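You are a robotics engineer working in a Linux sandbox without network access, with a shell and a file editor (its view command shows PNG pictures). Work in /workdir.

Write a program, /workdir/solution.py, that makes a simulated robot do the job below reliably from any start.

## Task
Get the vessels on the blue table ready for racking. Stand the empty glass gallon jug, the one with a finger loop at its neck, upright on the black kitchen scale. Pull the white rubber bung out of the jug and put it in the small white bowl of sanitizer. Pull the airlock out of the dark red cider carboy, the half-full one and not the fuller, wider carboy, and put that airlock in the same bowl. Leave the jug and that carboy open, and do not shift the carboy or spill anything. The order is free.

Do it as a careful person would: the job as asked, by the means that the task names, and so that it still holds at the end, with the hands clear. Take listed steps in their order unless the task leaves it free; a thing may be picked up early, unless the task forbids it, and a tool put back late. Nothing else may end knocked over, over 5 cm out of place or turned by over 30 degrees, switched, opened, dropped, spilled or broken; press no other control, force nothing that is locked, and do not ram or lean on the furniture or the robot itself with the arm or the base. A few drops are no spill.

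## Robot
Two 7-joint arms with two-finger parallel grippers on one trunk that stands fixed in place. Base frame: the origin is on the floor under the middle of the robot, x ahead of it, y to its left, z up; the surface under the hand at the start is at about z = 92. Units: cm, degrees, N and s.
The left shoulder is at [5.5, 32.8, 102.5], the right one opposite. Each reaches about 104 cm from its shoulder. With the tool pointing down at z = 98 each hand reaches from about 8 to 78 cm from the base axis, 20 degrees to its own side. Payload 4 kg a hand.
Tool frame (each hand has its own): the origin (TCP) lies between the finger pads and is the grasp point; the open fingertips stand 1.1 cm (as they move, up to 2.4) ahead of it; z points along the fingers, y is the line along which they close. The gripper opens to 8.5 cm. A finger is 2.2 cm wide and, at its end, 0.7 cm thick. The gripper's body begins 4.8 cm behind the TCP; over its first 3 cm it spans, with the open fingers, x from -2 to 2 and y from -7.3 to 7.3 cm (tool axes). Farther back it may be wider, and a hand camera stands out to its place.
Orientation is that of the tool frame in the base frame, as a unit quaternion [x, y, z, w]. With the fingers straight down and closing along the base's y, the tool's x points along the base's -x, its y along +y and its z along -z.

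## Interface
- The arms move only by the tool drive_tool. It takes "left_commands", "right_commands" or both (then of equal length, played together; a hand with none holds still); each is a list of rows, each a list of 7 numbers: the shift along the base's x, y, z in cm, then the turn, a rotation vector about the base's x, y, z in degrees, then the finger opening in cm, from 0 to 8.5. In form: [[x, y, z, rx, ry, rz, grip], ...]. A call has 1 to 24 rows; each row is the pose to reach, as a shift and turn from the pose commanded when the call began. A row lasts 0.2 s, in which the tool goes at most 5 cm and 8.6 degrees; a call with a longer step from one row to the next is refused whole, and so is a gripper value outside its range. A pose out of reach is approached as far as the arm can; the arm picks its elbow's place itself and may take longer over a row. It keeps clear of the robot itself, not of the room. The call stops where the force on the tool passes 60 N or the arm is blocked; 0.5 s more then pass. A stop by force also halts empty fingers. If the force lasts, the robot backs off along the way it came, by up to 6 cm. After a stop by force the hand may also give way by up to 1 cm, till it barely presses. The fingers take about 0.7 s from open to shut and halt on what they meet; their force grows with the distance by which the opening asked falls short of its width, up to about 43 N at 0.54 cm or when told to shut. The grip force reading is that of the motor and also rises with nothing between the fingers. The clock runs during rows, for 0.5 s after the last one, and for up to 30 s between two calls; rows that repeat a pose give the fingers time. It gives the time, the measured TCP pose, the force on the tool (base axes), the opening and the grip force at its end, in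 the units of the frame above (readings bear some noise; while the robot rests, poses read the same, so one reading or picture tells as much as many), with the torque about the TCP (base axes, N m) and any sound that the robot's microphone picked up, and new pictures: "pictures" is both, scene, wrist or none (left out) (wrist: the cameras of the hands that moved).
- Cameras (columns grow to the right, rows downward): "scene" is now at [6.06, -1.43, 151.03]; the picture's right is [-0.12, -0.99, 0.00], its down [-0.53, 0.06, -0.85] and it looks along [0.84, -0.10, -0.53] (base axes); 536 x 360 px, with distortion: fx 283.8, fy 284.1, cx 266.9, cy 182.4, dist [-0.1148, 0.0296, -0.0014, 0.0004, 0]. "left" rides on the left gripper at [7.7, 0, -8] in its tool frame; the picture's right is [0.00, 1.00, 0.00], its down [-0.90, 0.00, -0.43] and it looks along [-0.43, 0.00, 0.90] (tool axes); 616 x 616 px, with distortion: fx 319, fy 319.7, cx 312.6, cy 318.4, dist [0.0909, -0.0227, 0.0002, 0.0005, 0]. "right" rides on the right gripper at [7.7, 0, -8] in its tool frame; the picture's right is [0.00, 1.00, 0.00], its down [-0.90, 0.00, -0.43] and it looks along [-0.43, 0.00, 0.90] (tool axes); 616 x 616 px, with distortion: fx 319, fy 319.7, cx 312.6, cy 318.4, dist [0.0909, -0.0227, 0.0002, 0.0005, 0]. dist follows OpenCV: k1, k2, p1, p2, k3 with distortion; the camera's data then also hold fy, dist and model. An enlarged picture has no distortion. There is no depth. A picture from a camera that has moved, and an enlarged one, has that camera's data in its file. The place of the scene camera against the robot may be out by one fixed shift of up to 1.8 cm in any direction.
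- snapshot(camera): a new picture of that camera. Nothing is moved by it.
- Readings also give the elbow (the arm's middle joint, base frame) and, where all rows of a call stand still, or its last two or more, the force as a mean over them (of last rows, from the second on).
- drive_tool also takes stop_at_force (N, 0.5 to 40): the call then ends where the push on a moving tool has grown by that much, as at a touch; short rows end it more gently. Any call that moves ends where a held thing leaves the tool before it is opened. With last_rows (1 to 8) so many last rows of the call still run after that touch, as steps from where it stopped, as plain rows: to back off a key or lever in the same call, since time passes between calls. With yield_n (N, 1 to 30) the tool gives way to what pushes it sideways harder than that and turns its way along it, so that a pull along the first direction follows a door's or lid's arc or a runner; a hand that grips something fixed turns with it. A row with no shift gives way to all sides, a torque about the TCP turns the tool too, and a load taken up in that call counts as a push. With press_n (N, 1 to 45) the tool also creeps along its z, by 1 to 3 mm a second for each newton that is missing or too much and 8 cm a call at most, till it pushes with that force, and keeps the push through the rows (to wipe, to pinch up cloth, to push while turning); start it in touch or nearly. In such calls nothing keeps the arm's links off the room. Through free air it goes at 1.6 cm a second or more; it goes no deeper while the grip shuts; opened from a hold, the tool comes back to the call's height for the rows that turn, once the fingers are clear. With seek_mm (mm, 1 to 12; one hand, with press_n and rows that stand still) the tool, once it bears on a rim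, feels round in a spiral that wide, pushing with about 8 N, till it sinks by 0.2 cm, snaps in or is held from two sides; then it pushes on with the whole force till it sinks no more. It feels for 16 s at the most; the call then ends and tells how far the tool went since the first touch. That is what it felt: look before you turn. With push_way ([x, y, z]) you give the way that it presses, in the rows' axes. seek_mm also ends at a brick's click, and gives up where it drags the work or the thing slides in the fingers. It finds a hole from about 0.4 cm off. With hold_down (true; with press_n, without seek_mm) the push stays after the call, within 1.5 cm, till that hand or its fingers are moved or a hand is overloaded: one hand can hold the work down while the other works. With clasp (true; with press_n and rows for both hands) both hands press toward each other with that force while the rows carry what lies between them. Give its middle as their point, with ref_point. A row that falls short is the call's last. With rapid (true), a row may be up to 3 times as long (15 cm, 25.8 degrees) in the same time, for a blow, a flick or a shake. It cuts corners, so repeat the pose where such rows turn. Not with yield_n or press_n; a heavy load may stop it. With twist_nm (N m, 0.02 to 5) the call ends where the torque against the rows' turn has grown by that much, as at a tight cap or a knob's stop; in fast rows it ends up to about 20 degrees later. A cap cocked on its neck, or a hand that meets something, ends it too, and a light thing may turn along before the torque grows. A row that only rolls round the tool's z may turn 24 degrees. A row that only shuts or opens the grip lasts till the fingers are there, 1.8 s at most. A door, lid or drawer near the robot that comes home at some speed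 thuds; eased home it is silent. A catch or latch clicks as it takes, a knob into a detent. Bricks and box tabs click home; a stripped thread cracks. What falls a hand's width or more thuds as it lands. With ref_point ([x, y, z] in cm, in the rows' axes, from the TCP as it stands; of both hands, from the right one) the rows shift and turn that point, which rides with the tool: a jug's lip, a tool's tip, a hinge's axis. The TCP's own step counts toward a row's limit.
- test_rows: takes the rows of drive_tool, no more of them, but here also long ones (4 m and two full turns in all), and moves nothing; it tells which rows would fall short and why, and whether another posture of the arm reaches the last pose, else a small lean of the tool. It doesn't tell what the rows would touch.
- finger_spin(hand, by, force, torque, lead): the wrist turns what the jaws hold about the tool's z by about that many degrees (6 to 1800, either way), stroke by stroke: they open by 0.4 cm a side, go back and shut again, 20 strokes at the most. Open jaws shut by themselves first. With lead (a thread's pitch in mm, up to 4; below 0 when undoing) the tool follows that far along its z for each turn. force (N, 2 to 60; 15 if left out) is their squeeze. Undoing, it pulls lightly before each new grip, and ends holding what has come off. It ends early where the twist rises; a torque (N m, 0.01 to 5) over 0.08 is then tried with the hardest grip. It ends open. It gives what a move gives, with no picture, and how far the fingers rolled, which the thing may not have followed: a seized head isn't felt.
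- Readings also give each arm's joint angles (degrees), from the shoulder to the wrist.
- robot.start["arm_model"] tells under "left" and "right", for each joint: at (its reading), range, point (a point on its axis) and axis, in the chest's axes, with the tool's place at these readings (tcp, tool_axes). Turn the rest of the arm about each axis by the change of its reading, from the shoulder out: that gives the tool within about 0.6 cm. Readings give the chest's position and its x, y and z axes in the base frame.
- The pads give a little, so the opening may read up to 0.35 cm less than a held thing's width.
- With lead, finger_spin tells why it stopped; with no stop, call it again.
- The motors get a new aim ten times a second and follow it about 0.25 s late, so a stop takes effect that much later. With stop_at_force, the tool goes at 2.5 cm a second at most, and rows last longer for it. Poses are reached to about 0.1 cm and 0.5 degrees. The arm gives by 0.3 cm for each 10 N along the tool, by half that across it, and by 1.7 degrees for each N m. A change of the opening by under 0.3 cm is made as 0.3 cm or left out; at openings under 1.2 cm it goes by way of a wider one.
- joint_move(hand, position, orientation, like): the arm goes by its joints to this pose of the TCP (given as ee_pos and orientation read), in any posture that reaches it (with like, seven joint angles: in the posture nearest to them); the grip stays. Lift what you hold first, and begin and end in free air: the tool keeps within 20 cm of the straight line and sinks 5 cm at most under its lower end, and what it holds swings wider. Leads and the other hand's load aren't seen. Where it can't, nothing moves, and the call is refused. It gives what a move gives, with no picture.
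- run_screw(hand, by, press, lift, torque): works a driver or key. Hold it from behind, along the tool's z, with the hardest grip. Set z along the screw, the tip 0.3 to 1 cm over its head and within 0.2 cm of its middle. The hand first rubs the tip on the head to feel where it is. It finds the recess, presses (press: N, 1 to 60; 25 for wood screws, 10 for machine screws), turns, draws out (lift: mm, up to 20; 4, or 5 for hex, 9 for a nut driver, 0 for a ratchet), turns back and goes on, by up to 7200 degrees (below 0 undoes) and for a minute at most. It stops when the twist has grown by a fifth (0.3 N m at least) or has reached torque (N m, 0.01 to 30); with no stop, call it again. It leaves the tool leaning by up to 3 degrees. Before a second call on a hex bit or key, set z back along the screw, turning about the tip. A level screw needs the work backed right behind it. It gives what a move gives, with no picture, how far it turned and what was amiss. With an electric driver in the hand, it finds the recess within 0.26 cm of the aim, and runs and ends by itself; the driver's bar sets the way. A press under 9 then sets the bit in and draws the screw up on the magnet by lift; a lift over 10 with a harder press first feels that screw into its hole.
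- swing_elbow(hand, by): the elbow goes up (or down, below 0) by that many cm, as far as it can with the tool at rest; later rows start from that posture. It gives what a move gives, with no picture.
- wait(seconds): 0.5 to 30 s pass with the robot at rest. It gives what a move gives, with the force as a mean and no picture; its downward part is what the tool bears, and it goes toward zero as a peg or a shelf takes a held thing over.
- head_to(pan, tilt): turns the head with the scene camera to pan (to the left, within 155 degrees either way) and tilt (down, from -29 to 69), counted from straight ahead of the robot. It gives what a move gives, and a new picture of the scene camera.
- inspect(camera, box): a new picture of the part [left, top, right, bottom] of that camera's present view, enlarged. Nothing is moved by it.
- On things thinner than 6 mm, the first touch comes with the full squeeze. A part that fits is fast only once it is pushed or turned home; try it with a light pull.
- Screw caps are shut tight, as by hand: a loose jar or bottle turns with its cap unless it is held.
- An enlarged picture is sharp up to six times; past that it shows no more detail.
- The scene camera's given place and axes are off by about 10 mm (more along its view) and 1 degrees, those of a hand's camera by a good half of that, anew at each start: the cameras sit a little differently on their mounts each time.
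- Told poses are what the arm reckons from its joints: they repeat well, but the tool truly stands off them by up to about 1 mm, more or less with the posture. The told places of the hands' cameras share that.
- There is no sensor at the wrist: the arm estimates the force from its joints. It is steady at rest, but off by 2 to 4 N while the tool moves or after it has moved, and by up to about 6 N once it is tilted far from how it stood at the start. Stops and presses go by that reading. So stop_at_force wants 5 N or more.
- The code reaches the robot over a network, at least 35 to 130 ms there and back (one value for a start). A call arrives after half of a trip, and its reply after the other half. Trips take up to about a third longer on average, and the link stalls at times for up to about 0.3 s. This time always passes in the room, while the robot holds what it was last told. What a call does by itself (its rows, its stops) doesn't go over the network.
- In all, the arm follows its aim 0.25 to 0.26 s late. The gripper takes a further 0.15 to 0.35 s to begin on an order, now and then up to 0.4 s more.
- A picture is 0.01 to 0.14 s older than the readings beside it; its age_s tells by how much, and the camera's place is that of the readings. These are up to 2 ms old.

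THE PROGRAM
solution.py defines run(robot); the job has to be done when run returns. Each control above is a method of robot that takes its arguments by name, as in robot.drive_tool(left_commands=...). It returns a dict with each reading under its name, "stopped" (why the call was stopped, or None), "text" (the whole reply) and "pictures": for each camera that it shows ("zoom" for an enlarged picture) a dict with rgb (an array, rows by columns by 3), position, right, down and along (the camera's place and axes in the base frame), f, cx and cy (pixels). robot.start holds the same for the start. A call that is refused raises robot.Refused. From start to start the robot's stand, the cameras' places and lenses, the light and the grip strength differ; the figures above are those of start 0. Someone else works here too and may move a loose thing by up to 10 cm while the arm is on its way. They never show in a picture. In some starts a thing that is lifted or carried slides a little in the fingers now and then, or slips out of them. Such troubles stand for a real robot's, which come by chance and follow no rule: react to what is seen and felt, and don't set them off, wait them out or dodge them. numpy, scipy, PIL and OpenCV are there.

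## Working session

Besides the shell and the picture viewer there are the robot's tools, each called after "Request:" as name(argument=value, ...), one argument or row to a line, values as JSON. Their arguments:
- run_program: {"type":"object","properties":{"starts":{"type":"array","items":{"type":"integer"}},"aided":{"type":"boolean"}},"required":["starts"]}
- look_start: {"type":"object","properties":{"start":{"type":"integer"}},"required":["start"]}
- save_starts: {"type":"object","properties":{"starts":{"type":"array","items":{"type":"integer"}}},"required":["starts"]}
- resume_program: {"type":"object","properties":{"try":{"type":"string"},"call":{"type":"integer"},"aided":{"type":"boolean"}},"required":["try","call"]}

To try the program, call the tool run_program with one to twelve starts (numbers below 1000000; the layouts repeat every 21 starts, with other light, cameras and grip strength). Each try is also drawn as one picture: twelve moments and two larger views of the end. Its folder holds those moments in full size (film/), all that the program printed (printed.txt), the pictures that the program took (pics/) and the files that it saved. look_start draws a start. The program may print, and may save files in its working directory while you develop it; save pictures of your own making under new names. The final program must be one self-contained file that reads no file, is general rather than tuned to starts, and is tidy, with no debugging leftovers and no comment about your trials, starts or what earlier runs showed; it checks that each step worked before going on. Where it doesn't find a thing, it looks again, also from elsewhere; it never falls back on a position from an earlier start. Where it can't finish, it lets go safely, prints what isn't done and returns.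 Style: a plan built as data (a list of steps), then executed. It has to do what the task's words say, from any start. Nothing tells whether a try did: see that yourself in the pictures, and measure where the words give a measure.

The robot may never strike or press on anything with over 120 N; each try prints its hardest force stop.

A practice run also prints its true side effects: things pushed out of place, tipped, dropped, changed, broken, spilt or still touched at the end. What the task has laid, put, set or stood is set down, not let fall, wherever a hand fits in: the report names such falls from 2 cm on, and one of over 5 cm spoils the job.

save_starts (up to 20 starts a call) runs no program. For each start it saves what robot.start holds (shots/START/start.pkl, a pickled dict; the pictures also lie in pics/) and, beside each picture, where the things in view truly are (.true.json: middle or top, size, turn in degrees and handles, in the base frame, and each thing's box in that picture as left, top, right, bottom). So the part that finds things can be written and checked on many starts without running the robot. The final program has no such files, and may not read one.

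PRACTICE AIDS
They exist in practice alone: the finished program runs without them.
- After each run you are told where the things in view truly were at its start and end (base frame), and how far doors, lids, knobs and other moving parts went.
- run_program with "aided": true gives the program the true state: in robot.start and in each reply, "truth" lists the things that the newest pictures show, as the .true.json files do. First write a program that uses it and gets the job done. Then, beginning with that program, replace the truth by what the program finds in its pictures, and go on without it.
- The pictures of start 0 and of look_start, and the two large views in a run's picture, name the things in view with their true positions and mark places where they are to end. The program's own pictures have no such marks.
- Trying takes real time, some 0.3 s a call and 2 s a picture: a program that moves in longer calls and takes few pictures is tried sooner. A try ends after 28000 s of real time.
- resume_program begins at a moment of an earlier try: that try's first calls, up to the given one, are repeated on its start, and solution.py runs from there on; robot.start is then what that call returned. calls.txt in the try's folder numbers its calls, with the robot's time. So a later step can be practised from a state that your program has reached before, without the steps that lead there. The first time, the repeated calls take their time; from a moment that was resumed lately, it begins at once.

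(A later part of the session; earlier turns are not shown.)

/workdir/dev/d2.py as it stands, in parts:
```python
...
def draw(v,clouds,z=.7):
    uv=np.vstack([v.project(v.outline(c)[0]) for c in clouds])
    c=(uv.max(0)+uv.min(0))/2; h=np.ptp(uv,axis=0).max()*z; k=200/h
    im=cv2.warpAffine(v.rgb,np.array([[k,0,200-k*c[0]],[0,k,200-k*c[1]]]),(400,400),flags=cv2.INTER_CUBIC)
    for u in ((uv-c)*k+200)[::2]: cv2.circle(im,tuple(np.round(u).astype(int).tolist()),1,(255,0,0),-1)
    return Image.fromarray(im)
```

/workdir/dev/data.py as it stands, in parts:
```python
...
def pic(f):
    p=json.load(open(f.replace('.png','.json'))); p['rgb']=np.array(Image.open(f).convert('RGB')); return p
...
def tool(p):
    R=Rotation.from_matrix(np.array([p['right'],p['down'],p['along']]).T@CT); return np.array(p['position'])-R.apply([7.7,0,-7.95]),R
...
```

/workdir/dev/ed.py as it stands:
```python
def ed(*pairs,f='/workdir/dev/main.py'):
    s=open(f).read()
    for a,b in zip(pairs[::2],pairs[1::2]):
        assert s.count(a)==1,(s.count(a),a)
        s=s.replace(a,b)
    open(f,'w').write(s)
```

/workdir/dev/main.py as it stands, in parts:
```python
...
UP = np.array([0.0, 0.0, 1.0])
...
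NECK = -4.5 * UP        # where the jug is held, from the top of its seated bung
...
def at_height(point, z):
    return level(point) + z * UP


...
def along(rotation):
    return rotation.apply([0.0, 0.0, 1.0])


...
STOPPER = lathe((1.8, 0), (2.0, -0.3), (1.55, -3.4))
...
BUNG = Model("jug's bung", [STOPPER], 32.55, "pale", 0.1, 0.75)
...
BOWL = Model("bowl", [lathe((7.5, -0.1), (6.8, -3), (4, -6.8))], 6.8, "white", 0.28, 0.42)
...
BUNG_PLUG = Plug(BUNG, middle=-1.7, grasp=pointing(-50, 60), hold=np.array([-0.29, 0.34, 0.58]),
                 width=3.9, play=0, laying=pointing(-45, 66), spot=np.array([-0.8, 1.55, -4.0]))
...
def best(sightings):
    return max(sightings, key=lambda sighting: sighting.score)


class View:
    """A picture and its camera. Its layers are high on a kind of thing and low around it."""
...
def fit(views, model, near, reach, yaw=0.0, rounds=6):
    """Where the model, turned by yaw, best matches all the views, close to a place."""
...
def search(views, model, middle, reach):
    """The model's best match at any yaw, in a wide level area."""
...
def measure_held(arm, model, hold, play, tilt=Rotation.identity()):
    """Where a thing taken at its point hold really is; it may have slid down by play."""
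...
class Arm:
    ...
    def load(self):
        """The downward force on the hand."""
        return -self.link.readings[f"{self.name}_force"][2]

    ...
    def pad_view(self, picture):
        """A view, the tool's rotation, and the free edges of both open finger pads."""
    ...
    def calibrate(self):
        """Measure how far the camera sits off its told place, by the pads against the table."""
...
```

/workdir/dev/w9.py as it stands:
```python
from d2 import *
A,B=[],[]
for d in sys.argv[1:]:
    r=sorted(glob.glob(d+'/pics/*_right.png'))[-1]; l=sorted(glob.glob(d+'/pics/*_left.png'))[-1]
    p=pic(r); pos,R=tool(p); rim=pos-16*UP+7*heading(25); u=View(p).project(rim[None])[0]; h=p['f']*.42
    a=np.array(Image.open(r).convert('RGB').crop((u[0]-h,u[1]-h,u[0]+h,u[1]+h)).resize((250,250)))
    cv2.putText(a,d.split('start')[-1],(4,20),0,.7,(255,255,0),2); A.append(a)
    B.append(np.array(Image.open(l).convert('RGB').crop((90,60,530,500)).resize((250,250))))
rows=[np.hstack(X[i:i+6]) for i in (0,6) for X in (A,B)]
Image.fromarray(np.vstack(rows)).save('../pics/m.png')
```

View /workdir/pics/m.png

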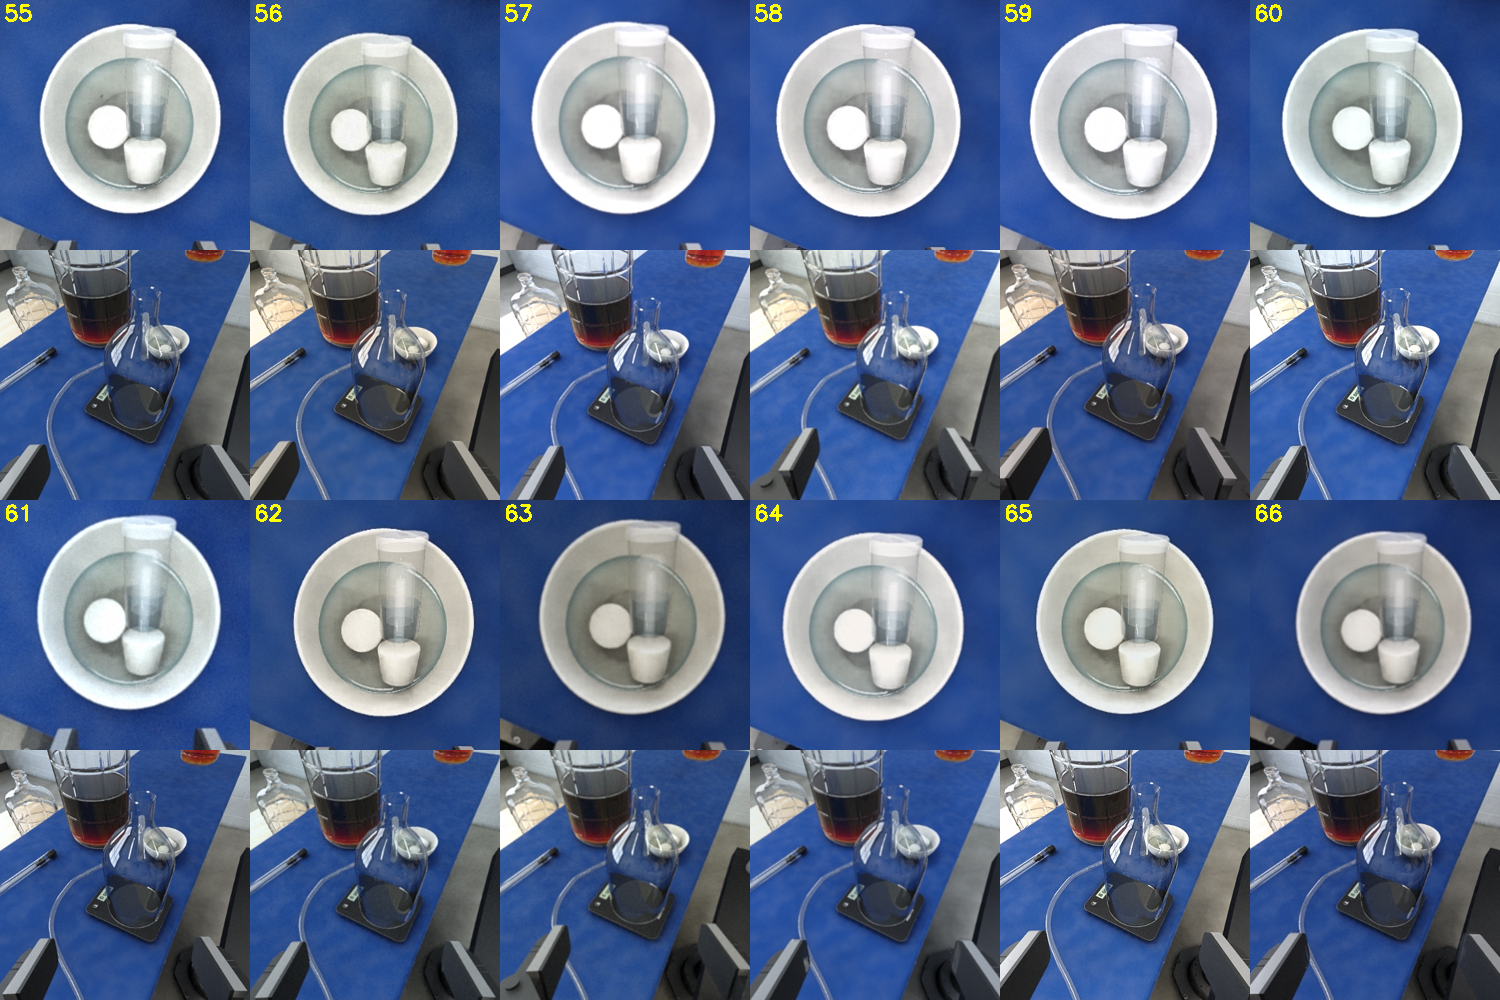

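View /workdir/runs/020_start59/film.png

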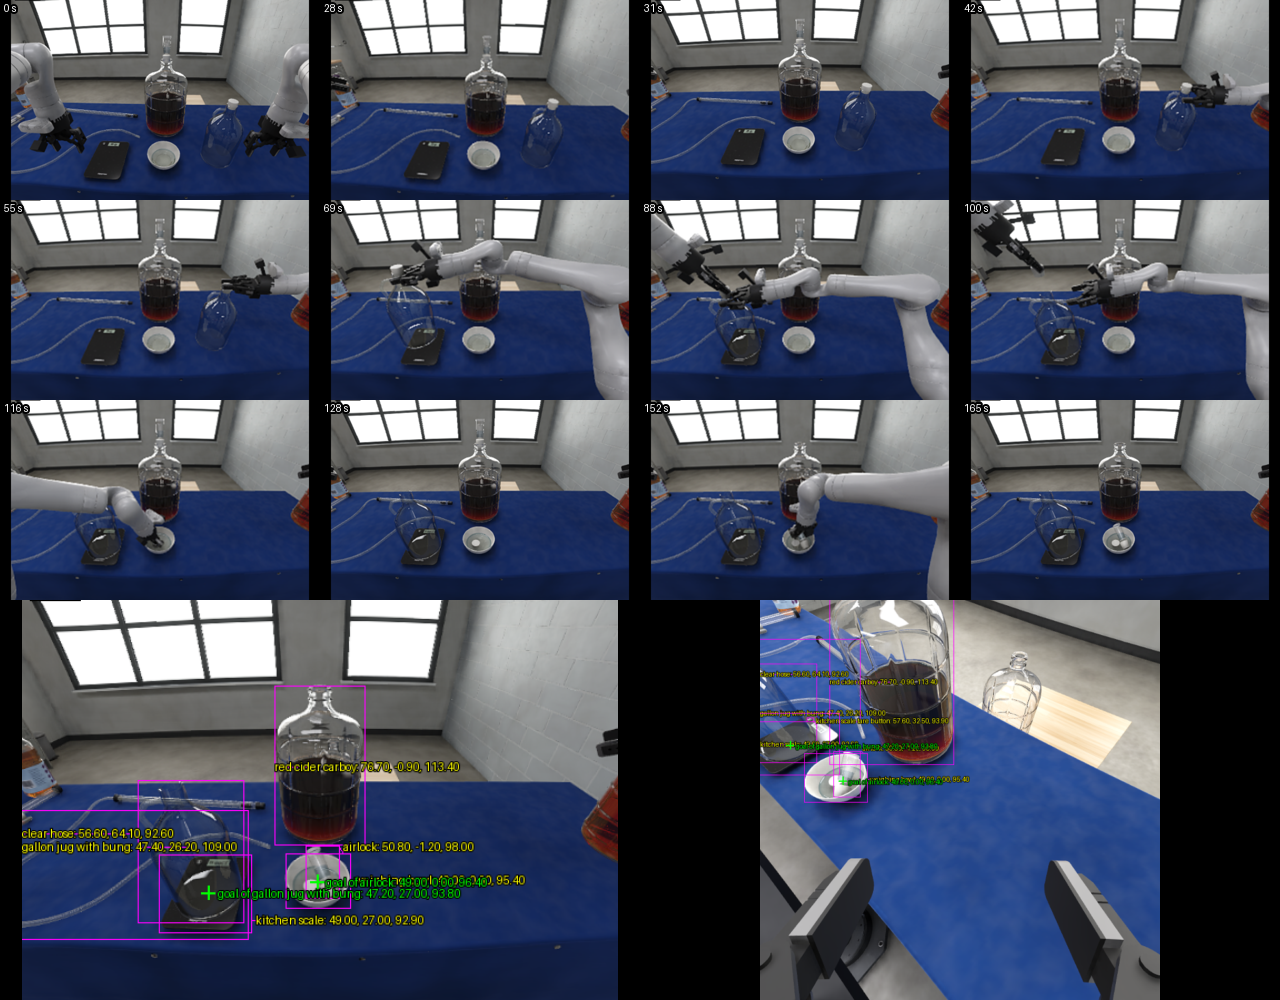

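Request:
run_program(
  starts=[67,69,70,72,73,75,84,85,87,88,90,93],
)

```text
start 67: the program ran to its end; ended at 145 s after 103 calls; force stops 0; side effects: none; picture: runs/021_start67/film.png
truly, at the start (base frame, cm): gallon jug with bung middle [53.0, -32.0, 107.2], turned 90.0 degrees; kitchen scale pan top [47.2, 22.0, 93.8], turned 90.0 degrees; red cider carboy middle [76.7, -5.9, 113.4], turned 94.0 degrees; airlock middle [76.7, -5.9, 139.6], turned 94.0 degrees; weighing bowl middle [49.0, -5.0, 95.4], turned 90.0 degrees; rubber bung middle [53.0, -32.0, 122.9], turned 90.0 degrees; kitchen scale middle [49.0, 22.0, 92.9], turned 90.0 degrees; kitchen scale tare button middle [57.6, 27.5, 93.9], slid to -0.0 (shut 0.0, open 0.2); clear hose middle [56.6, 59.1, 92.6]
truly, at the end (base frame, cm): gallon jug with bung middle [46.8, 21.5, 109.0], turned 116.0 degrees; kitchen scale pan top [47.2, 22.0, 93.8], turned 90.0 degrees; red cider carboy middle [76.7, -5.9, 113.4], turned 94.0 degrees; airlock middle [50.7, -5.7, 97.8], turned 98.0 degrees; weighing bowl middle [49.0, -4.9, 95.4], turned 89.0 degrees; clear hose middle [56.6, 59.1, 92.6]; kitchen scale tare button middle [57.6, 27.5, 93.9], slid to -0.0 (shut 0.0, open 0.2); kitchen scale middle [49.0, 22.0, 92.9], turned 90.0 degrees
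truly, parts that move: kitchen scale tare button slides from 0 (shut) to 2 (open) mm: -0 at the start, -0 to -0 on the way, -0 at the end
Done: the jug stands on the scale; the bung and the airlock are in the bowl.

start 69: the program ran to its end; ended at 148 s after 98 calls; force stops 0; side effects: none; picture: runs/021_start69/film.png
truly, at the start (base frame, cm): gallon jug with bung middle [48.0, -32.0, 107.2], turned 90.0 degrees; kitchen scale pan top [42.2, 22.0, 93.8], turned 90.0 degrees; red cider carboy middle [71.7, -5.9, 113.4], turned 94.0 degrees; airlock middle [71.7, -5.9, 139.6], turned 94.0 degrees; weighing bowl middle [44.0, -5.0, 95.4], turned 90.0 degrees; rubber bung middle [48.0, -32.0, 122.9], turned 90.0 degrees; kitchen scale middle [44.0, 22.0, 92.9], turned 90.0 degrees; kitchen scale tare button middle [52.6, 27.5, 93.9], slid to -0.0 (shut 0.0, open 0.2); clear hose middle [51.6, 59.1, 92.6]
truly, at the end (base frame, cm): gallon jug with bung middle [42.5, 21.4, 109.0], turned 118.0 degrees; kitchen scale pan top [42.2, 22.0, 93.8], turned 90.0 degrees; red cider carboy middle [71.7, -5.9, 113.4], turned 94.0 degrees; airlock middle [45.7, -5.9, 97.9], turned 100.0 degrees; weighing bowl middle [44.0, -5.0, 95.4], turned 90.0 degrees; clear hose middle [51.6, 59.1, 92.6]; kitchen scale tare button middle [52.6, 27.5, 93.9], slid to -0.0 (shut 0.0, open 0.2); kitchen scale middle [44.0, 22.0, 92.9], turned 90.0 degrees
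truly, parts that move: kitchen scale tare button slides from 0 (shut) to 2 (open) mm: -0 at the start, -0 to -0 on the way, -0 at the end
Done: the jug stands on the scale; the bung and the airlock are in the bowl.

start 70: the program ran to its end; ended at 162 s after 111 calls; force stops 0; side effects: none; picture: runs/021_start70/film.png
truly, at the start (base frame, cm): gallon jug with bung middle [53.0, -32.0, 107.2], turned 90.0 degrees; kitchen scale pan top [47.2, 22.0, 93.8], turned 90.0 degrees; red cider carboy middle [76.7, -5.9, 113.4], turned 94.0 degrees; airlock middle [76.7, -5.9, 139.6], turned 94.0 degrees; weighing bowl middle [49.0, -5.0, 95.4], turned 90.0 degrees; rubber bung middle [53.0, -32.0, 122.9], turned 90.0 degrees; kitchen scale middle [49.0, 22.0, 92.9], turned 90.0 degrees; kitchen scale tare button middle [57.6, 27.5, 93.9], slid to -0.0 (shut 0.0, open 0.2); clear hose middle [56.6, 59.1, 92.6]
truly, at the end (base frame, cm): gallon jug with bung middle [47.8, 21.7, 109.0], turned 119.0 degrees; kitchen scale pan top [47.2, 22.0, 93.8], turned 90.0 degrees; red cider carboy middle [76.7, -5.9, 113.4], turned 94.0 degrees; airlock middle [50.8, -5.8, 97.8], turned 100.0 degrees; weighing bowl middle [49.0, -5.0, 95.4], turned 90.0 degrees; clear hose middle [56.6, 59.1, 92.6]; kitchen scale tare button middle [57.6, 27.5, 93.9], slid to -0.0 (shut 0.0, open 0.2); kitchen scale middle [49.0, 22.0, 92.9], turned 90.0 degrees
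truly, parts that move: kitchen scale tare button slides from 0 (shut) to 2 (open) mm: -0 at the start, -0 to -0 on the way, -0 at the end
Could not yet put the bung in the bowl: the jug's bung met something too high up in the bowl.
Done: the jug stands on the scale; the bung and the airlock are in the bowl.

start 72: the program ran to its end; ended at 153 s after 101 calls; force stops 0; side effects: none; picture: runs/021_start72/film.png
truly, at the start (base frame, cm): gallon jug with bung middle [48.0, -32.0, 107.2], turned 90.0 degrees; kitchen scale pan top [42.2, 22.0, 93.8], turned 90.0 degrees; red cider carboy middle [71.7, -5.9, 113.4], turned 94.0 degrees; airlock middle [71.7, -5.9, 139.6], turned 94.0 degrees; weighing bowl middle [44.0, -5.0, 95.4], turned 90.0 degrees; rubber bung middle [48.0, -32.0, 122.9], turned 90.0 degrees; kitchen scale middle [44.0, 22.0, 92.9], turned 90.0 degrees; kitchen scale tare button middle [52.6, 27.5, 93.9], slid to -0.0 (shut 0.0, open 0.2); clear hose middle [51.6, 59.1, 92.6]; hose end middle [61.7, 12.7, 92.6], turned 155.0 degrees
truly, at the end (base frame, cm): gallon jug with bung middle [42.5, 21.8, 109.0], turned 120.0 degrees; kitchen scale pan top [42.2, 22.0, 93.8], turned 90.0 degrees; red cider carboy middle [71.7, -5.9, 113.4], turned 94.0 degrees; airlock middle [45.6, -5.8, 97.8], turned 97.0 degrees; weighing bowl middle [44.0, -5.0, 95.4], turned 90.0 degrees; clear hose middle [51.6, 59.1, 92.6]; kitchen scale tare button middle [52.6, 27.5, 93.9], slid to -0.0 (shut 0.0, open 0.2); kitchen scale middle [44.0, 22.0, 92.9], turned 90.0 degrees
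truly, parts that move: kitchen scale tare button slides from 0 (shut) to 2 (open) mm: -0 at the start, -0 to -0 on the way, -0 at the end
Done: the jug stands on the scale; the bung and the airlock are in the bowl.

start 73: the program ran to its end; ended at 161 s after 109 calls; force stops 0; side effects: none; picture: runs/021_start73/film.png
truly, at the start (base frame, cm): gallon jug with bung middle [53.0, -32.0, 107.2], turned 90.0 degrees; kitchen scale pan top [47.2, 22.0, 93.8], turned 90.0 degrees; red cider carboy middle [76.7, -5.9, 113.4], turned 94.0 degrees; airlock middle [76.7, -5.9, 139.6], turned 94.0 degrees; weighing bowl middle [49.0, -5.0, 95.4], turned 90.0 degrees; rubber bung middle [53.0, -32.0, 122.9], turned 90.0 degrees; kitchen scale middle [49.0, 22.0, 92.9], turned 90.0 degrees; kitchen scale tare button middle [57.6, 27.5, 93.9], slid to -0.0 (shut 0.0, open 0.2); clear hose middle [56.6, 59.1, 92.6]; hose end middle [66.7, 12.7, 92.6], turned 155.0 degrees
truly, at the end (base frame, cm): gallon jug with bung middle [46.9, 22.1, 109.0], turned 119.0 degrees; kitchen scale pan top [47.2, 22.0, 93.8], turned 90.0 degrees; red cider carboy middle [76.7, -5.9, 113.4], turned 94.0 degrees; airlock middle [50.5, -5.8, 97.9], turned 104.0 degrees; weighing bowl middle [48.9, -4.9, 95.4], turned 88.0 degrees; clear hose middle [56.6, 59.1, 92.6]; kitchen scale tare button middle [57.6, 27.5, 93.9], slid to -0.0 (shut 0.0, open 0.2); kitchen scale middle [49.0, 22.0, 92.9], turned 90.0 degrees
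truly, parts that move: kitchen scale tare button slides from 0 (shut) to 2 (open) mm: -0 at the start, -0 to -0 on the way, -0 at the end
Done: the jug stands on the scale; the bung and the airlock are in the bowl.

start 75: the program ran to its end; ended at 151 s after 105 calls; force stops 0; side effects: none; picture: runs/021_start75/film.png
truly, at the start (base frame, cm): gallon jug with bung middle [53.0, -32.0, 107.2], turned 90.0 degrees; kitchen scale pan top [47.2, 22.0, 93.8], turned 90.0 degrees; red cider carboy middle [76.7, -5.9, 113.4], turned 94.0 degrees; airlock middle [76.7, -5.9, 139.6], turned 94.0 degrees; weighing bowl middle [49.0, -5.0, 95.4], turned 90.0 degrees; rubber bung middle [53.0, -32.0, 122.9], turned 90.0 degrees; kitchen scale middle [49.0, 22.0, 92.9], turned 90.0 degrees; kitchen scale tare button middle [57.6, 27.5, 93.9], slid to -0.0 (shut 0.0, open 0.2); clear hose middle [56.6, 59.1, 92.6]
truly, at the end (base frame, cm): gallon jug with bung middle [47.0, 20.9, 109.0], turned 119.0 degrees; kitchen scale pan top [47.2, 22.0, 93.8], turned 90.0 degrees; red cider carboy middle [76.7, -5.9, 113.4], turned 94.0 degrees; airlock middle [50.7, -5.9, 97.9], turned 99.0 degrees; weighing bowl middle [49.0, -5.0, 95.4], turned 90.0 degrees; clear hose middle [56.6, 59.1, 92.6]; kitchen scale tare button middle [57.6, 27.5, 93.9], slid to -0.0 (shut 0.0, open 0.2); kitchen scale middle [49.0, 22.0, 92.9], turned 90.0 degrees
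truly, parts that move: kitchen scale tare button slides from 0 (shut) to 2 (open) mm: -0 at the start, -0 to -0 on the way, -0 at the end
Done: the jug stands on the scale; the bung and the airlock are in the bowl.

start 84: the program ran to its end; ended at 150 s after 101 calls; force stops 0; side effects: none; picture: runs/021_start84/film.png
truly, at the start (base frame, cm): gallon jug with bung middle [48.0, -32.0, 107.2], turned 90.0 degrees; kitchen scale pan top [42.2, 22.0, 93.8], turned 90.0 degrees; red cider carboy middle [71.7, -5.9, 113.4], turned 94.0 degrees; airlock middle [71.7, -5.9, 139.6], turned 94.0 degrees; weighing bowl middle [44.0, -5.0, 95.4], turned 90.0 degrees; rubber bung middle [48.0, -32.0, 122.9], turned 90.0 degrees; kitchen scale middle [44.0, 22.0, 92.9], turned 90.0 degrees; kitchen scale tare button middle [52.6, 27.5, 93.9], slid to -0.0 (shut 0.0, open 0.2); clear hose middle [51.6, 59.1, 92.6]; hose end middle [61.7, 12.7, 92.6], turned 155.0 degrees
truly, at the end (base frame, cm): gallon jug with bung middle [41.5, 21.9, 109.0], turned 120.0 degrees; kitchen scale pan top [42.2, 22.0, 93.8], turned 90.0 degrees; red cider carboy middle [71.7, -5.9, 113.4], turned 94.0 degrees; airlock middle [45.6, -6.0, 97.9], turned 95.0 degrees; weighing bowl middle [43.9, -5.0, 95.4], turned 88.0 degrees; clear hose middle [51.6, 59.1, 92.6]; kitchen scale tare button middle [52.6, 27.5, 93.9], slid to -0.0 (shut 0.0, open 0.2); kitchen scale middle [44.0, 22.0, 92.9], turned 90.0 degrees
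truly, parts that move: kitchen scale tare button slides from 0 (shut) to 2 (open) mm: -0 at the start, -0 to -0 on the way, -0 at the end
Done: the jug stands on the scale; the bung and the airlock are in the bowl.

start 85: the program ran to its end; ended at 141 s after 100 calls; force stops 0; side effects: none; picture: runs/021_start85/film.png
truly, at the start (base frame, cm): gallon jug with bung middle [53.0, -32.0, 107.2], turned 90.0 degrees; kitchen scale pan top [47.2, 22.0, 93.8], turned 90.0 degrees; red cider carboy middle [76.7, -5.9, 113.4], turned 94.0 degrees; airlock middle [76.7, -5.9, 139.6], turned 94.0 degrees; weighing bowl middle [49.0, -5.0, 95.4], turned 90.0 degrees; rubber bung middle [53.0, -32.0, 122.9], turned 90.0 degrees; kitchen scale middle [49.0, 22.0, 92.9], turned 90.0 degrees; kitchen scale tare button middle [57.6, 27.5, 93.9], slid to -0.0 (shut 0.0, open 0.2); clear hose middle [56.6, 59.1, 92.6]; hose end middle [66.7, 12.7, 92.6], turned 155.0 degrees
truly, at the end (base frame, cm): gallon jug with bung middle [47.4, 21.6, 109.0], turned 119.0 degrees; kitchen scale pan top [47.2, 22.0, 93.8], turned 90.0 degrees; red cider carboy middle [76.7, -5.9, 113.4], turned 94.0 degrees; airlock middle [50.5, -5.8, 97.9], turned 98.0 degrees; weighing bowl middle [49.0, -4.9, 95.4], turned 89.0 degrees; clear hose middle [56.6, 59.1, 92.6]; kitchen scale tare button middle [57.6, 27.5, 93.9], slid to -0.0 (shut 0.0, open 0.2); kitchen scale middle [49.0, 22.0, 92.9], turned 90.0 degrees
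truly, parts that move: kitchen scale tare button slides from 0 (shut) to 2 (open) mm: -0 at the start, -0 to -0 on the way, -0 at the end
Done: the jug stands on the scale; the bung and the airlock are in the bowl.

start 87: the program ran to its end; ended at 147 s after 99 calls; force stops 0; side effects: none; picture: runs/021_start87/film.png
truly, at the start (base frame, cm): gallon jug with bung middle [48.0, -32.0, 107.2], turned 90.0 degrees; kitchen scale pan top [42.2, 22.0, 93.8], turned 90.0 degrees; red cider carboy middle [71.7, -5.9, 113.4], turned 94.0 degrees; airlock middle [71.7, -5.9, 139.6], turned 94.0 degrees; weighing bowl middle [44.0, -5.0, 95.4], turned 90.0 degrees; rubber bung middle [48.0, -32.0, 122.9], turned 90.0 degrees; kitchen scale middle [44.0, 22.0, 92.9], turned 90.0 degrees; kitchen scale tare button middle [52.6, 27.5, 93.9], slid to -0.0 (shut 0.0, open 0.2); clear hose middle [51.6, 59.1, 92.6]; hose end middle [61.7, 12.7, 92.6], turned 155.0 degrees
truly, at the end (base frame, cm): gallon jug with bung middle [41.9, 21.6, 109.0], turned 120.0 degrees; kitchen scale pan top [42.2, 22.0, 93.8], turned 90.0 degrees; red cider carboy middle [71.7, -5.9, 113.4], turned 94.0 degrees; airlock middle [45.3, -5.8, 97.9], turned 103.0 degrees; weighing bowl middle [44.0, -5.0, 95.4], turned 89.0 degrees; clear hose middle [51.6, 59.1, 92.6]; kitchen scale tare button middle [52.6, 27.5, 93.9], slid to -0.0 (shut 0.0, open 0.2); kitchen scale middle [44.0, 22.0, 92.9], turned 90.0 degrees
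truly, parts that move: kitchen scale tare button slides from 0 (shut) to 2 (open) mm: -0 at the start, -0 to -0 on the way, -0 at the end
Done: the jug stands on the scale; the bung and the airlock are in the bowl.

start 88: the program ran to its end; ended at 144 s after 100 calls; force stops 0; side effects: none; picture: runs/021_start88/film.png
truly, at the start (base frame, cm): gallon jug with bung middle [53.0, -32.0, 107.2], turned 90.0 degrees; kitchen scale pan top [47.2, 22.0, 93.8], turned 90.0 degrees; red cider carboy middle [76.7, -5.9, 113.4], turned 94.0 degrees; airlock middle [76.7, -5.9, 139.6], turned 94.0 degrees; weighing bowl middle [49.0, -5.0, 95.4], turned 90.0 degrees; rubber bung middle [53.0, -32.0, 122.9], turned 90.0 degrees; kitchen scale middle [49.0, 22.0, 92.9], turned 90.0 degrees; kitchen scale tare button middle [57.6, 27.5, 93.9], slid to -0.0 (shut 0.0, open 0.2); clear hose middle [56.6, 59.1, 92.6]
truly, at the end (base frame, cm): gallon jug with bung middle [47.3, 21.6, 109.0], turned 118.0 degrees; kitchen scale pan top [47.2, 22.0, 93.8], turned 90.0 degrees; red cider carboy middle [76.7, -5.9, 113.4], turned 94.0 degrees; airlock middle [50.4, -5.7, 97.9], turned 102.0 degrees; weighing bowl middle [49.0, -4.9, 95.4], turned 89.0 degrees; clear hose middle [56.6, 59.1, 92.6]; kitchen scale tare button middle [57.6, 27.5, 93.9], slid to -0.0 (shut 0.0, open 0.2); kitchen scale middle [49.0, 22.0, 92.9], turned 90.0 degrees
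truly, parts that move: kitchen scale tare button slides from 0 (shut) to 2 (open) mm: -0 at the start, -0 to -0 on the way, -0 at the end
Done: the jug stands on the scale; the bung and the airlock are in the bowl.

start 90: the program ran to its end; ended at 137 s after 97 calls; force stops 0; side effects: none; picture: runs/021_start90/film.png
truly, at the start (base frame, cm): gallon jug with bung middle [48.0, -32.0, 107.2], turned 90.0 degrees; kitchen scale pan top [42.2, 22.0, 93.8], turned 90.0 degrees; red cider carboy middle [71.7, -5.9, 113.4], turned 94.0 degrees; airlock middle [71.7, -5.9, 139.6], turned 94.0 degrees; weighing bowl middle [44.0, -5.0, 95.4], turned 90.0 degrees; rubber bung middle [48.0, -32.0, 122.9], turned 90.0 degrees; kitchen scale middle [44.0, 22.0, 92.9], turned 90.0 degrees; kitchen scale tare button middle [52.6, 27.5, 93.9], slid to -0.0 (shut 0.0, open 0.2); clear hose middle [51.6, 59.1, 92.6]; hose end middle [61.7, 12.7, 92.6], turned 155.0 degrees
truly, at the end (base frame, cm): gallon jug with bung middle [42.6, 21.6, 109.0], turned 121.0 degrees; kitchen scale pan top [42.2, 22.0, 93.8], turned 90.0 degrees; red cider carboy middle [71.7, -5.9, 113.4], turned 94.0 degrees; airlock middle [45.6, -5.8, 97.8], turned 100.0 degrees; weighing bowl middle [44.0, -5.0, 95.4], turned 89.0 degrees; clear hose middle [51.6, 59.1, 92.6]; kitchen scale tare button middle [52.6, 27.5, 93.9], slid to -0.0 (shut 0.0, open 0.2); kitchen scale middle [44.0, 22.0, 92.9], turned 90.0 degrees
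truly, parts that move: kitchen scale tare button slides from 0 (shut) to 2 (open) mm: -0 at the start, -0 to -0 on the way, -0 at the end
Done: the jug stands on the scale; the bung and the airlock are in the bowl.

start 93: the program ran to its end; ended at 143 s after 100 calls; force stops 0; side effects: none; picture: runs/021_start93/film.png
truly, at the start (base frame, cm): gallon jug with bung middle [48.0, -32.0, 107.2], turned 90.0 degrees; kitchen scale pan top [42.2, 22.0, 93.8], turned 90.0 degrees; red cider carboy middle [71.7, -5.9, 113.4], turned 94.0 degrees; airlock middle [71.7, -5.9, 139.6], turned 94.0 degrees; weighing bowl middle [44.0, -5.0, 95.4], turned 90.0 degrees; rubber bung middle [48.0, -32.0, 122.9], turned 90.0 degrees; kitchen scale middle [44.0, 22.0, 92.9], turned 90.0 degrees; kitchen scale tare button middle [52.6, 27.5, 93.9], slid to -0.0 (shut 0.0, open 0.2); clear hose middle [51.6, 59.1, 92.6]
truly, at the end (base frame, cm): gallon jug with bung middle [41.7, 21.9, 109.0], turned 119.0 degrees; kitchen scale pan top [42.2, 22.0, 93.8], turned 90.0 degrees; red cider carboy middle [71.7, -5.9, 113.4], turned 94.0 degrees; airlock middle [45.6, -5.9, 97.8], turned 101.0 degrees; weighing bowl middle [44.0, -5.0, 95.4], turned 90.0 degrees; clear hose middle [51.6, 59.1, 92.6]; kitchen scale tare button middle [52.6, 27.5, 93.9], slid to -0.0 (shut 0.0, open 0.2); kitchen scale middle [44.0, 22.0, 92.9], turned 90.0 degrees
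truly, parts that move: kitchen scale tare button slides from 0 (shut) to 2 (open) mm: -0 at the start, -0 to -0 on the way, -0 at the end
Done: the jug stands on the scale; the bung and the airlock are in the bowl.
```

```bash
cd /workdir/dev && cat > w10.py <<'E'
from d2 import *
class A:
    name='right'
    def __init__(s,p): s.v=View(p); s.position,s.rotation=tool(p)
    def look(s): return s.v
for d in sys.argv[1:]:
    out=[]
    for f in sorted(glob.glob(d+'/pics/*_right.png')):
        pos,R=tool(json.load(open(f[:-3]+'json')))
        if abs(along(R)[2]+np.sin(np.radians(10)))<.04 and pos[2]<137:
            a=A(pic(f))
            try: out.append((round(pos[2]),(measure_held(a,BUNG,NECK,4)-pos)[2]))
            except Unseen: out.append((round(pos[2]),np.nan))
    out=out[1:]; print(d.split('start')[-1],' '.join('%d:%.1f'%(z,t-out[0][1]) for z,t in out))
E
python3 w10.py ../runs/020*
```

```text
55 120:0.0 120:-0.0 131:-0.1 131:-0.0 131:-0.1 131:-0.2 122:-0.2
56 120:0.0 120:0.0 131:-0.1 131:-0.1 131:-0.1 131:-0.2 122:-0.2
57 120:0.0 120:0.0 131:-0.1 131:-0.0 131:-0.1 131:-0.2 122:-0.1
58 120:0.0 120:0.0 131:0.0 131:0.0 131:0.0 131:-0.0 122:0.0
59 120:0.0 120:0.0 131:-4.7 125:-4.6 120:0.3 130:-0.1 130:-0.7 122:-0.7
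60 120:0.0 120:0.0 131:-5.2 125:-4.9 120:0.1 130:-0.1 130:-0.5 122:-0.5
61 120:0.0 120:-0.0 131:-0.1 131:-0.0 131:-0.0 131:-0.1 122:-0.1
62 120:0.0 120:-0.0 131:-0.0 131:-0.0 131:-0.0 131:-0.0 122:-0.0
63 120:0.0 120:0.0 131:-0.1 131:-0.2 131:-0.3 131:-0.2 122:-0.1
64 120:0.0 120:0.0 131:-0.6 131:-0.6 131:-0.6 131:-1.1 123:-1.0
65 120:0.0 120:0.0 131:-0.2 131:-0.2 131:-0.2 131:-0.1 122:-0.1
66 120:0.0 120:0.0 131:-0.3 131:-0.3 131:-0.3 130:-0.2 122:-0.2
```

```bash
cd /workdir/dev; python3 w10.py ../runs/021*; sed -n '52,76p' ../runs/021_start70/calls.txt | tr '\n' ';'; python3 - <<'E'
from d2 import *
ims=[]
for d in ('020_start59','020_start60'):
    F=[]
    for f in sorted(glob.glob(f'../runs/{d}/pics/*_right.png')):
        pos,R=tool(json.load(open(f[:-3]+'json')))
        if abs(along(R)[2]+np.sin(np.radians(10)))<.04 and pos[2]<137: F.append(f)
    ims+=[np.array(Image.open(F[i]).convert('RGB').crop((130,220,490,580))) for i in (2,3)]
Image.fromarray(np.hstack(ims)).save('../pics/m.png')
E
```

```text
67 120:0.0 120:0.0 131:-0.1 131:-0.1 131:-0.1 131:-0.1 122:-0.0
69 120:0.0 120:0.1 131:-0.2 131:-0.1 131:-0.1 131:-0.1 122:-0.0
70 120:0.0 120:0.0 131:0.1 131:0.1 131:0.1 131:-0.3 122:-0.3
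72 120:0.0 120:0.0 131:0.1 131:0.0 131:-0.1 131:0.0 122:-0.0
73 120:0.0 120:0.0 131:-5.4 124:-5.5 120:0.1 130:-0.0 130:-0.3 122:-0.3
75 120:0.0 120:0.0 131:-0.3 131:-0.3 131:-0.4 131:-0.6 122:-0.5
84 120:0.0 120:0.0 131:-0.0 131:-0.0 131:-0.0 131:-0.2 122:-0.3
85 120:0.0 120:-0.0 131:-0.1 131:-0.1 131:-0.1 131:-0.1 122:-0.1
87 120:0.0 120:-0.0 131:-0.0 131:0.0 131:0.0 131:-0.1 122:-0.0
88 120:0.0 120:0.0 131:0.0 131:0.0 131:-0.0 131:-0.1 122:-0.1
90 120:0.0 120:0.0 131:-0.1 131:-0.0 131:-0.1 131:-0.5 122:-0.5
93 120:0.0 120:0.0 131:-0.0 131:-0.0 131:-0.0 131:-0.2 122:-0.2
52 86.1 s drive_tool;53 88.1 s drive_tool;54 88.2 s snapshot;55 88.3 s snapshot;56 89.2 s drive_tool;57 89.3 s snapshot;58 90.6 s drive_tool;59 90.7 s snapshot;60 92.4 s drive_tool;61 94.0 s drive_tool;62 95.6 s drive_tool;63 97.7 s wait;64 98.9 s drive_tool;65 99.0 s snapshot;66 99.2 s snapshot;67 100.1 s drive_tool;68 100.2 s snapshot;69 101.6 s drive_tool;70 101.7 s snapshot;71 103.0 s drive_tool;72 107.0 s drive_tool;73 108.6 s drive_tool;74 110.4 s drive_tool;75 111.6 s drive_tool;76 111.7 s snapshot;
```

View /workdir/pics/m.png

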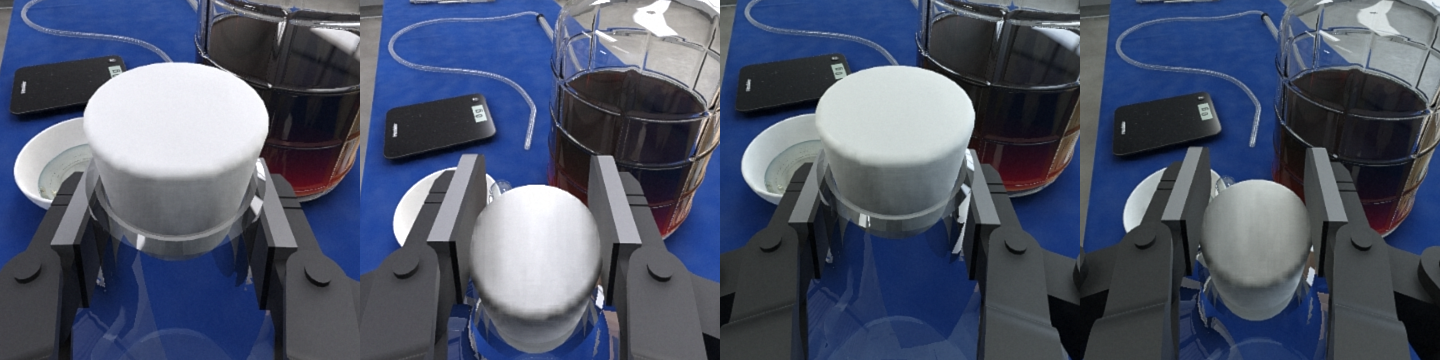

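```bash
cd /workdir; cat > solution.py <<'E'
def run(robot):
    s=robot.start
    print(s['stopped'],s['left_ee_pos'],s['left_force'],s['left_width'])
    for i in range(8):
        s=robot.drive_tool(left_commands=[[0,0,-.4,0,0,0,0]])
        print(s['left_ee_pos'],s['left_force'])
        if s['left_force'][2]>8: break
E
```

```text
(no output)
```

Request:
resume_program(
  try="021_start70",
  call=61,
)

```text
start 70: the program ran to its end; ended at 96 s after 2 calls; force stops 0; side effects: jug bung/cap is still touched; bowl is still touched; picture: runs/022_start70/film.png
truly, at the start (base frame, cm): gallon jug with bung middle [53.0, -32.0, 107.2], turned 90.0 degrees; kitchen scale pan top [47.2, 22.0, 93.8], turned 90.0 degrees; red cider carboy middle [76.7, -5.9, 113.4], turned 94.0 degrees; airlock middle [76.7, -5.9, 139.6], turned 94.0 degrees; weighing bowl middle [49.0, -5.0, 95.4], turned 90.0 degrees; rubber bung middle [53.0, -32.0, 122.9], turned 90.0 degrees; kitchen scale middle [49.0, 22.0, 92.9], turned 90.0 degrees; kitchen scale tare button middle [57.6, 27.5, 93.9], slid to -0.0 (shut 0.0, open 0.2); clear hose middle [56.6, 59.1, 92.6]
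truly, at the end (base frame, cm): gallon jug with bung middle [47.8, 21.7, 109.0], turned 119.0 degrees; kitchen scale pan top [47.2, 22.0, 93.8], turned 90.0 degrees; red cider carboy middle [76.7, -5.9, 113.4], turned 94.0 degrees; airlock middle [76.7, -5.9, 139.6], turned 94.0 degrees; weighing bowl middle [49.0, -5.0, 95.4], turned 90.0 degrees; rubber bung middle [48.5, -2.8, 95.0], turned 130.0 degrees; hose end middle [66.7, 12.7, 92.6], turned 155.0 degrees; kitchen scale middle [49.0, 22.0, 92.9], turned 90.0 degrees; kitchen scale tare button middle [57.6, 27.5, 93.9], slid to -0.0 (shut 0.0, open 0.2)
truly, parts that move: kitchen scale tare button slides from 0 (shut) to 2 (open) mm: -0 at the start, -0 to -0 on the way, -0 at the end
stopped in row 5 (left hand): the force on the tool changed by as much as was asked; the commanded pose now lies on the row's line, as far along as the tool got [48.54, -2.76, 97.28] [0.5, -3.2, 1.5] 3.88
[48.56, -2.75, 97.28] [0.5, -1.8, 6.4]
[48.57, -2.81, 97.23] [2.0, -1.2, 11.9]
```

```bash
cd /workdir && cp dev/main.py solution.py; python3 - <<'E'
import glob,re
out=[]
for d in sorted(glob.glob('runs/01[5679]*')):
    L=open(d+'/log.txt').read()
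    for k in('put the bung','put the airlock'):
        S=L.split('== '+k)[-1].split('==')[0]; Z=[(l,re.search(r' [lr]\[.*?,.*?,(.*?)\]',l)) for l in S.split('\n') if ' drive ' in l]
        for (a,ma),(b,mb) in zip(Z,Z[1:]):
            if 'tool got' in b: out.append((k,float(mb[1]),float(mb[1])-float(ma[1])+2.5))
for k in('put the bung','put the airlock'):
    v=[o for o in out if o[0]==k]; print(k,len(v),'touch z',min(o[1] for o in v),max(o[1] for o in v),'vs rest %.1f %.1f'%(min(o[2] for o in v),max(o[2] for o in v)))
E
```

```text
put the bung 32 touch z 96.65 127.02 vs rest -1.5 -0.5
put the airlock 31 touch z 98.54 140.41 vs rest -1.3 0.0
```

```bash
cd /workdir/dev && cat > w11.py <<'E'
from d2 import *
class A(Arm):
    position=rotation=None
    def __init__(s,d):
        s.name='left'; s.F=sorted(glob.glob(d+'/pics/*_left.png')); s.at(0); s.pad_views=[s.pad_view(s.p)]; s.at(1); s.side=1; s.calibrate()
    def at(s,i): s.p=pic(s.F[i]); s.position,s.rotation=tool(s.p)
    def picture(s): return s.p
    def move(s,*a): pass
P=BUNG_PLUG; t=P.laying*P.grasp.inv()
for d in sys.argv[1:]:
    a=A(d); Z=[tool(json.load(open(f[:-3]+'json')))[0][2] for f in a.F]
    for i,z in enumerate(Z):
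        if 104<z<108:
            a.at(i-2); off=t.inv().apply(measure_held(a,BUNG,P.hold,0,t)-a.position)+P.hold
            a.at(i-1); v=a.look(); a.at(i); w=a.look(); rim=fit([v,w],BOWL,search([w],BOWL,at_height(a.position,98.8),(8,8)).place,(1,1,1)).place
            print(d[-2:],'bung',np.round(off,1).tolist(),'rim',np.round(rim,1).tolist(),end=' | ')
E
python3 w11.py ../runs/021*
```

```text
67 bung [-0.0, 0.2, -0.2] rim [49.1, -5.3, 98.9] | 69 bung [-0.2, 0.1, -0.8] rim [43.9, -4.9, 98.8] | 70 bung [-0.3, -0.5, 1.9] rim [49.4, -4.9, 98.8] | 70 bung [-0.1, 0.3, -0.3] rim [49.3, -4.9, 98.8] | 72 bung [-0.4, 0.1, -1.4] rim [44.0, -5.1, 98.8] | 73 bung [0.0, -0.1, -0.8] rim [48.8, -4.8, 98.6] | 75 bung [-0.2, 0.1, -1.2] rim [48.7, -5.0, 98.7] | 84 bung [-0.1, -0.1, -0.5] rim [43.6, -4.9, 98.9] | 85 bung [-0.1, -0.0, -0.4] rim [49.1, -4.9, 98.9] | 87 bung [-0.1, -0.1, -0.7] rim [44.0, -5.0, 98.9] | 88 bung [-0.2, 0.2, -0.8] rim [49.0, -4.9, 98.7] | 90 bung [-0.1, -0.1, -0.7] rim [44.0, -4.9, 98.8] | 93 bung [-0.1, 0.0, -0.5] rim [43.7, -5.1, 98.8] | 
```

```bash
cd /workdir/dev && python3 - <<'E'
from ed import ed
ed('''    sighting = best(fit([view], tilted, arm.position - tilt.apply(hold + slide * UP), (1, 1, 1))
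''','''    reach = (1, 1, min(play, 1))
    sighting = best(fit([view], tilted, arm.position - tilt.apply(hold + slide * UP), reach)
''','NECK, play=4)','NECK, play=5)')
E
cat > w12.py <<'E'
import sys; D=sys.argv[1:]; sys.argv=sys.argv[:1]
from w11 import *
import main
S=[]; _b=main.best
def b(x): s=_b(x); S.append(s.score); return s
main.best=b; R=[]
for d in D:
    a=A(d); Z=[tool(json.load(open(f[:-3]+'json')))[0][2] for f in a.F]
    for i,z in enumerate(Z):
        if 104<z<108: a.at(i-1-('/02' in d)); R.append([*(measure_held(a,BUNG,P.hold,0,t)-a.position+t.apply(P.hold)),S[-1]])
R=np.array(R); print('bung',len(R),R.min(0),np.median(R,0),R.max(0),np.sort(R[:,3])[:5])
E
python3 w12.py ../runs/01[57]* ../runs/02[01]*; python3 w10.py ../runs/020_start{59,60,64,55} ../runs/021_start{73,70}
```

```text
59 120:0.0 120:0.0 131:-4.7 125:-4.6 120:0.3 130:-0.1 130:-0.7 122:-0.7
60 120:0.0 120:0.0 131:-5.2 125:-4.9 120:0.1 130:-0.1 130:-0.5 122:-0.5
64 120:0.0 120:0.0 131:-0.6 131:-0.6 131:-0.6 131:-1.1 123:-1.0
55 120:0.0 120:-0.0 131:-0.1 131:-0.0 131:-0.1 131:-0.2 122:-0.2
73 120:0.0 120:0.0 131:-5.4 124:-5.5 120:0.1 130:-0.0 130:-0.3 122:-0.3
70 120:0.0 120:0.0 131:0.1 131:0.1 131:0.1 131:-0.3 122:-0.3Traceback (most recent call last):
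  File "/workdir/dev/w12.py", line 10, in <module>
    if 104<z<108: a.at(i-1-('/02' in d)); R.append([*(measure_held(a,BUNG,P.hold,0,t)-a.position+t.apply(P.hold)),S[-1]])
                                                      ~~~~~~~~~~~~^^^^^^^^^^^^^^^^^^^
  File "/workdir/dev/main.py", line 260, in measure_held
    raise Unseen(f"the {model.name} is not seen in the {arm.name} hand")
main.Unseen: the jug's bung is not seen in the left hand
```

```bash
cd /workdir/dev && cat > w12.py <<'E'
import sys; D=sys.argv[1:]; sys.argv=sys.argv[:1]
from w11 import *
from dataclasses import replace
V=[]
for d in D:
    a=A(d); Z=[tool(json.load(open(f[:-3]+'json')))[0][2] for f in a.F]
    for i,z in enumerate(Z):
        if 104<z<108: a.at(i-1-('/02' in d)); v=a.look(); v.rgb=a.p['rgb']; V.append((d[-2:],v,a.position-t.apply(P.hold)))
for g in (.1,.2,.3):
    M=replace(BUNG,grain=g,parts=[t.apply(STOPPER)]); S=[fit([v],M,e,(1,1,0)) for _,v,e in V]
    R=np.array([[*(s.place-e),s.score] for s,(_,v,e) in zip(S,V)]); o=np.argsort(R[:,3]); print(g,len(R),R.min(0),np.median(R,0),R.max(0),R[o[:4],3],[V[i][0] for i in o[:4]])
    if g==.1: Image.fromarray(np.hstack([np.array(draw(V[i][1],[M.parts[0]+V[i][2]],.9).resize((300,300))) for i in [*o[:3],o[-1]]])).save('../pics/m.png')
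E
python3 w12.py ../runs/01[57]* ../runs/02[01]*
```

```text
0.1 49 [-0.40 -0.59  0.00  0.36] [ 0.00  0.06  0.00  0.60] [ 0.69  0.49  0.00  0.66] [ 0.36  0.37  0.38  0.48] ['88', '50', '51', '61']
0.2 49 [-0.42 -0.60  0.00  0.48] [-0.05 -0.03  0.00  0.65] [ 0.70  0.45  0.00  0.79] [ 0.48  0.52  0.53  0.54] ['50', '88', '51', '64']
0.3 49 [-0.86 -0.64  0.00  0.60] [-0.08 -0.04  0.00  0.73] [ 0.60  0.37  0.00  0.84] [ 0.60  0.60  0.61  0.61] ['58', '57', '50', '64']
```

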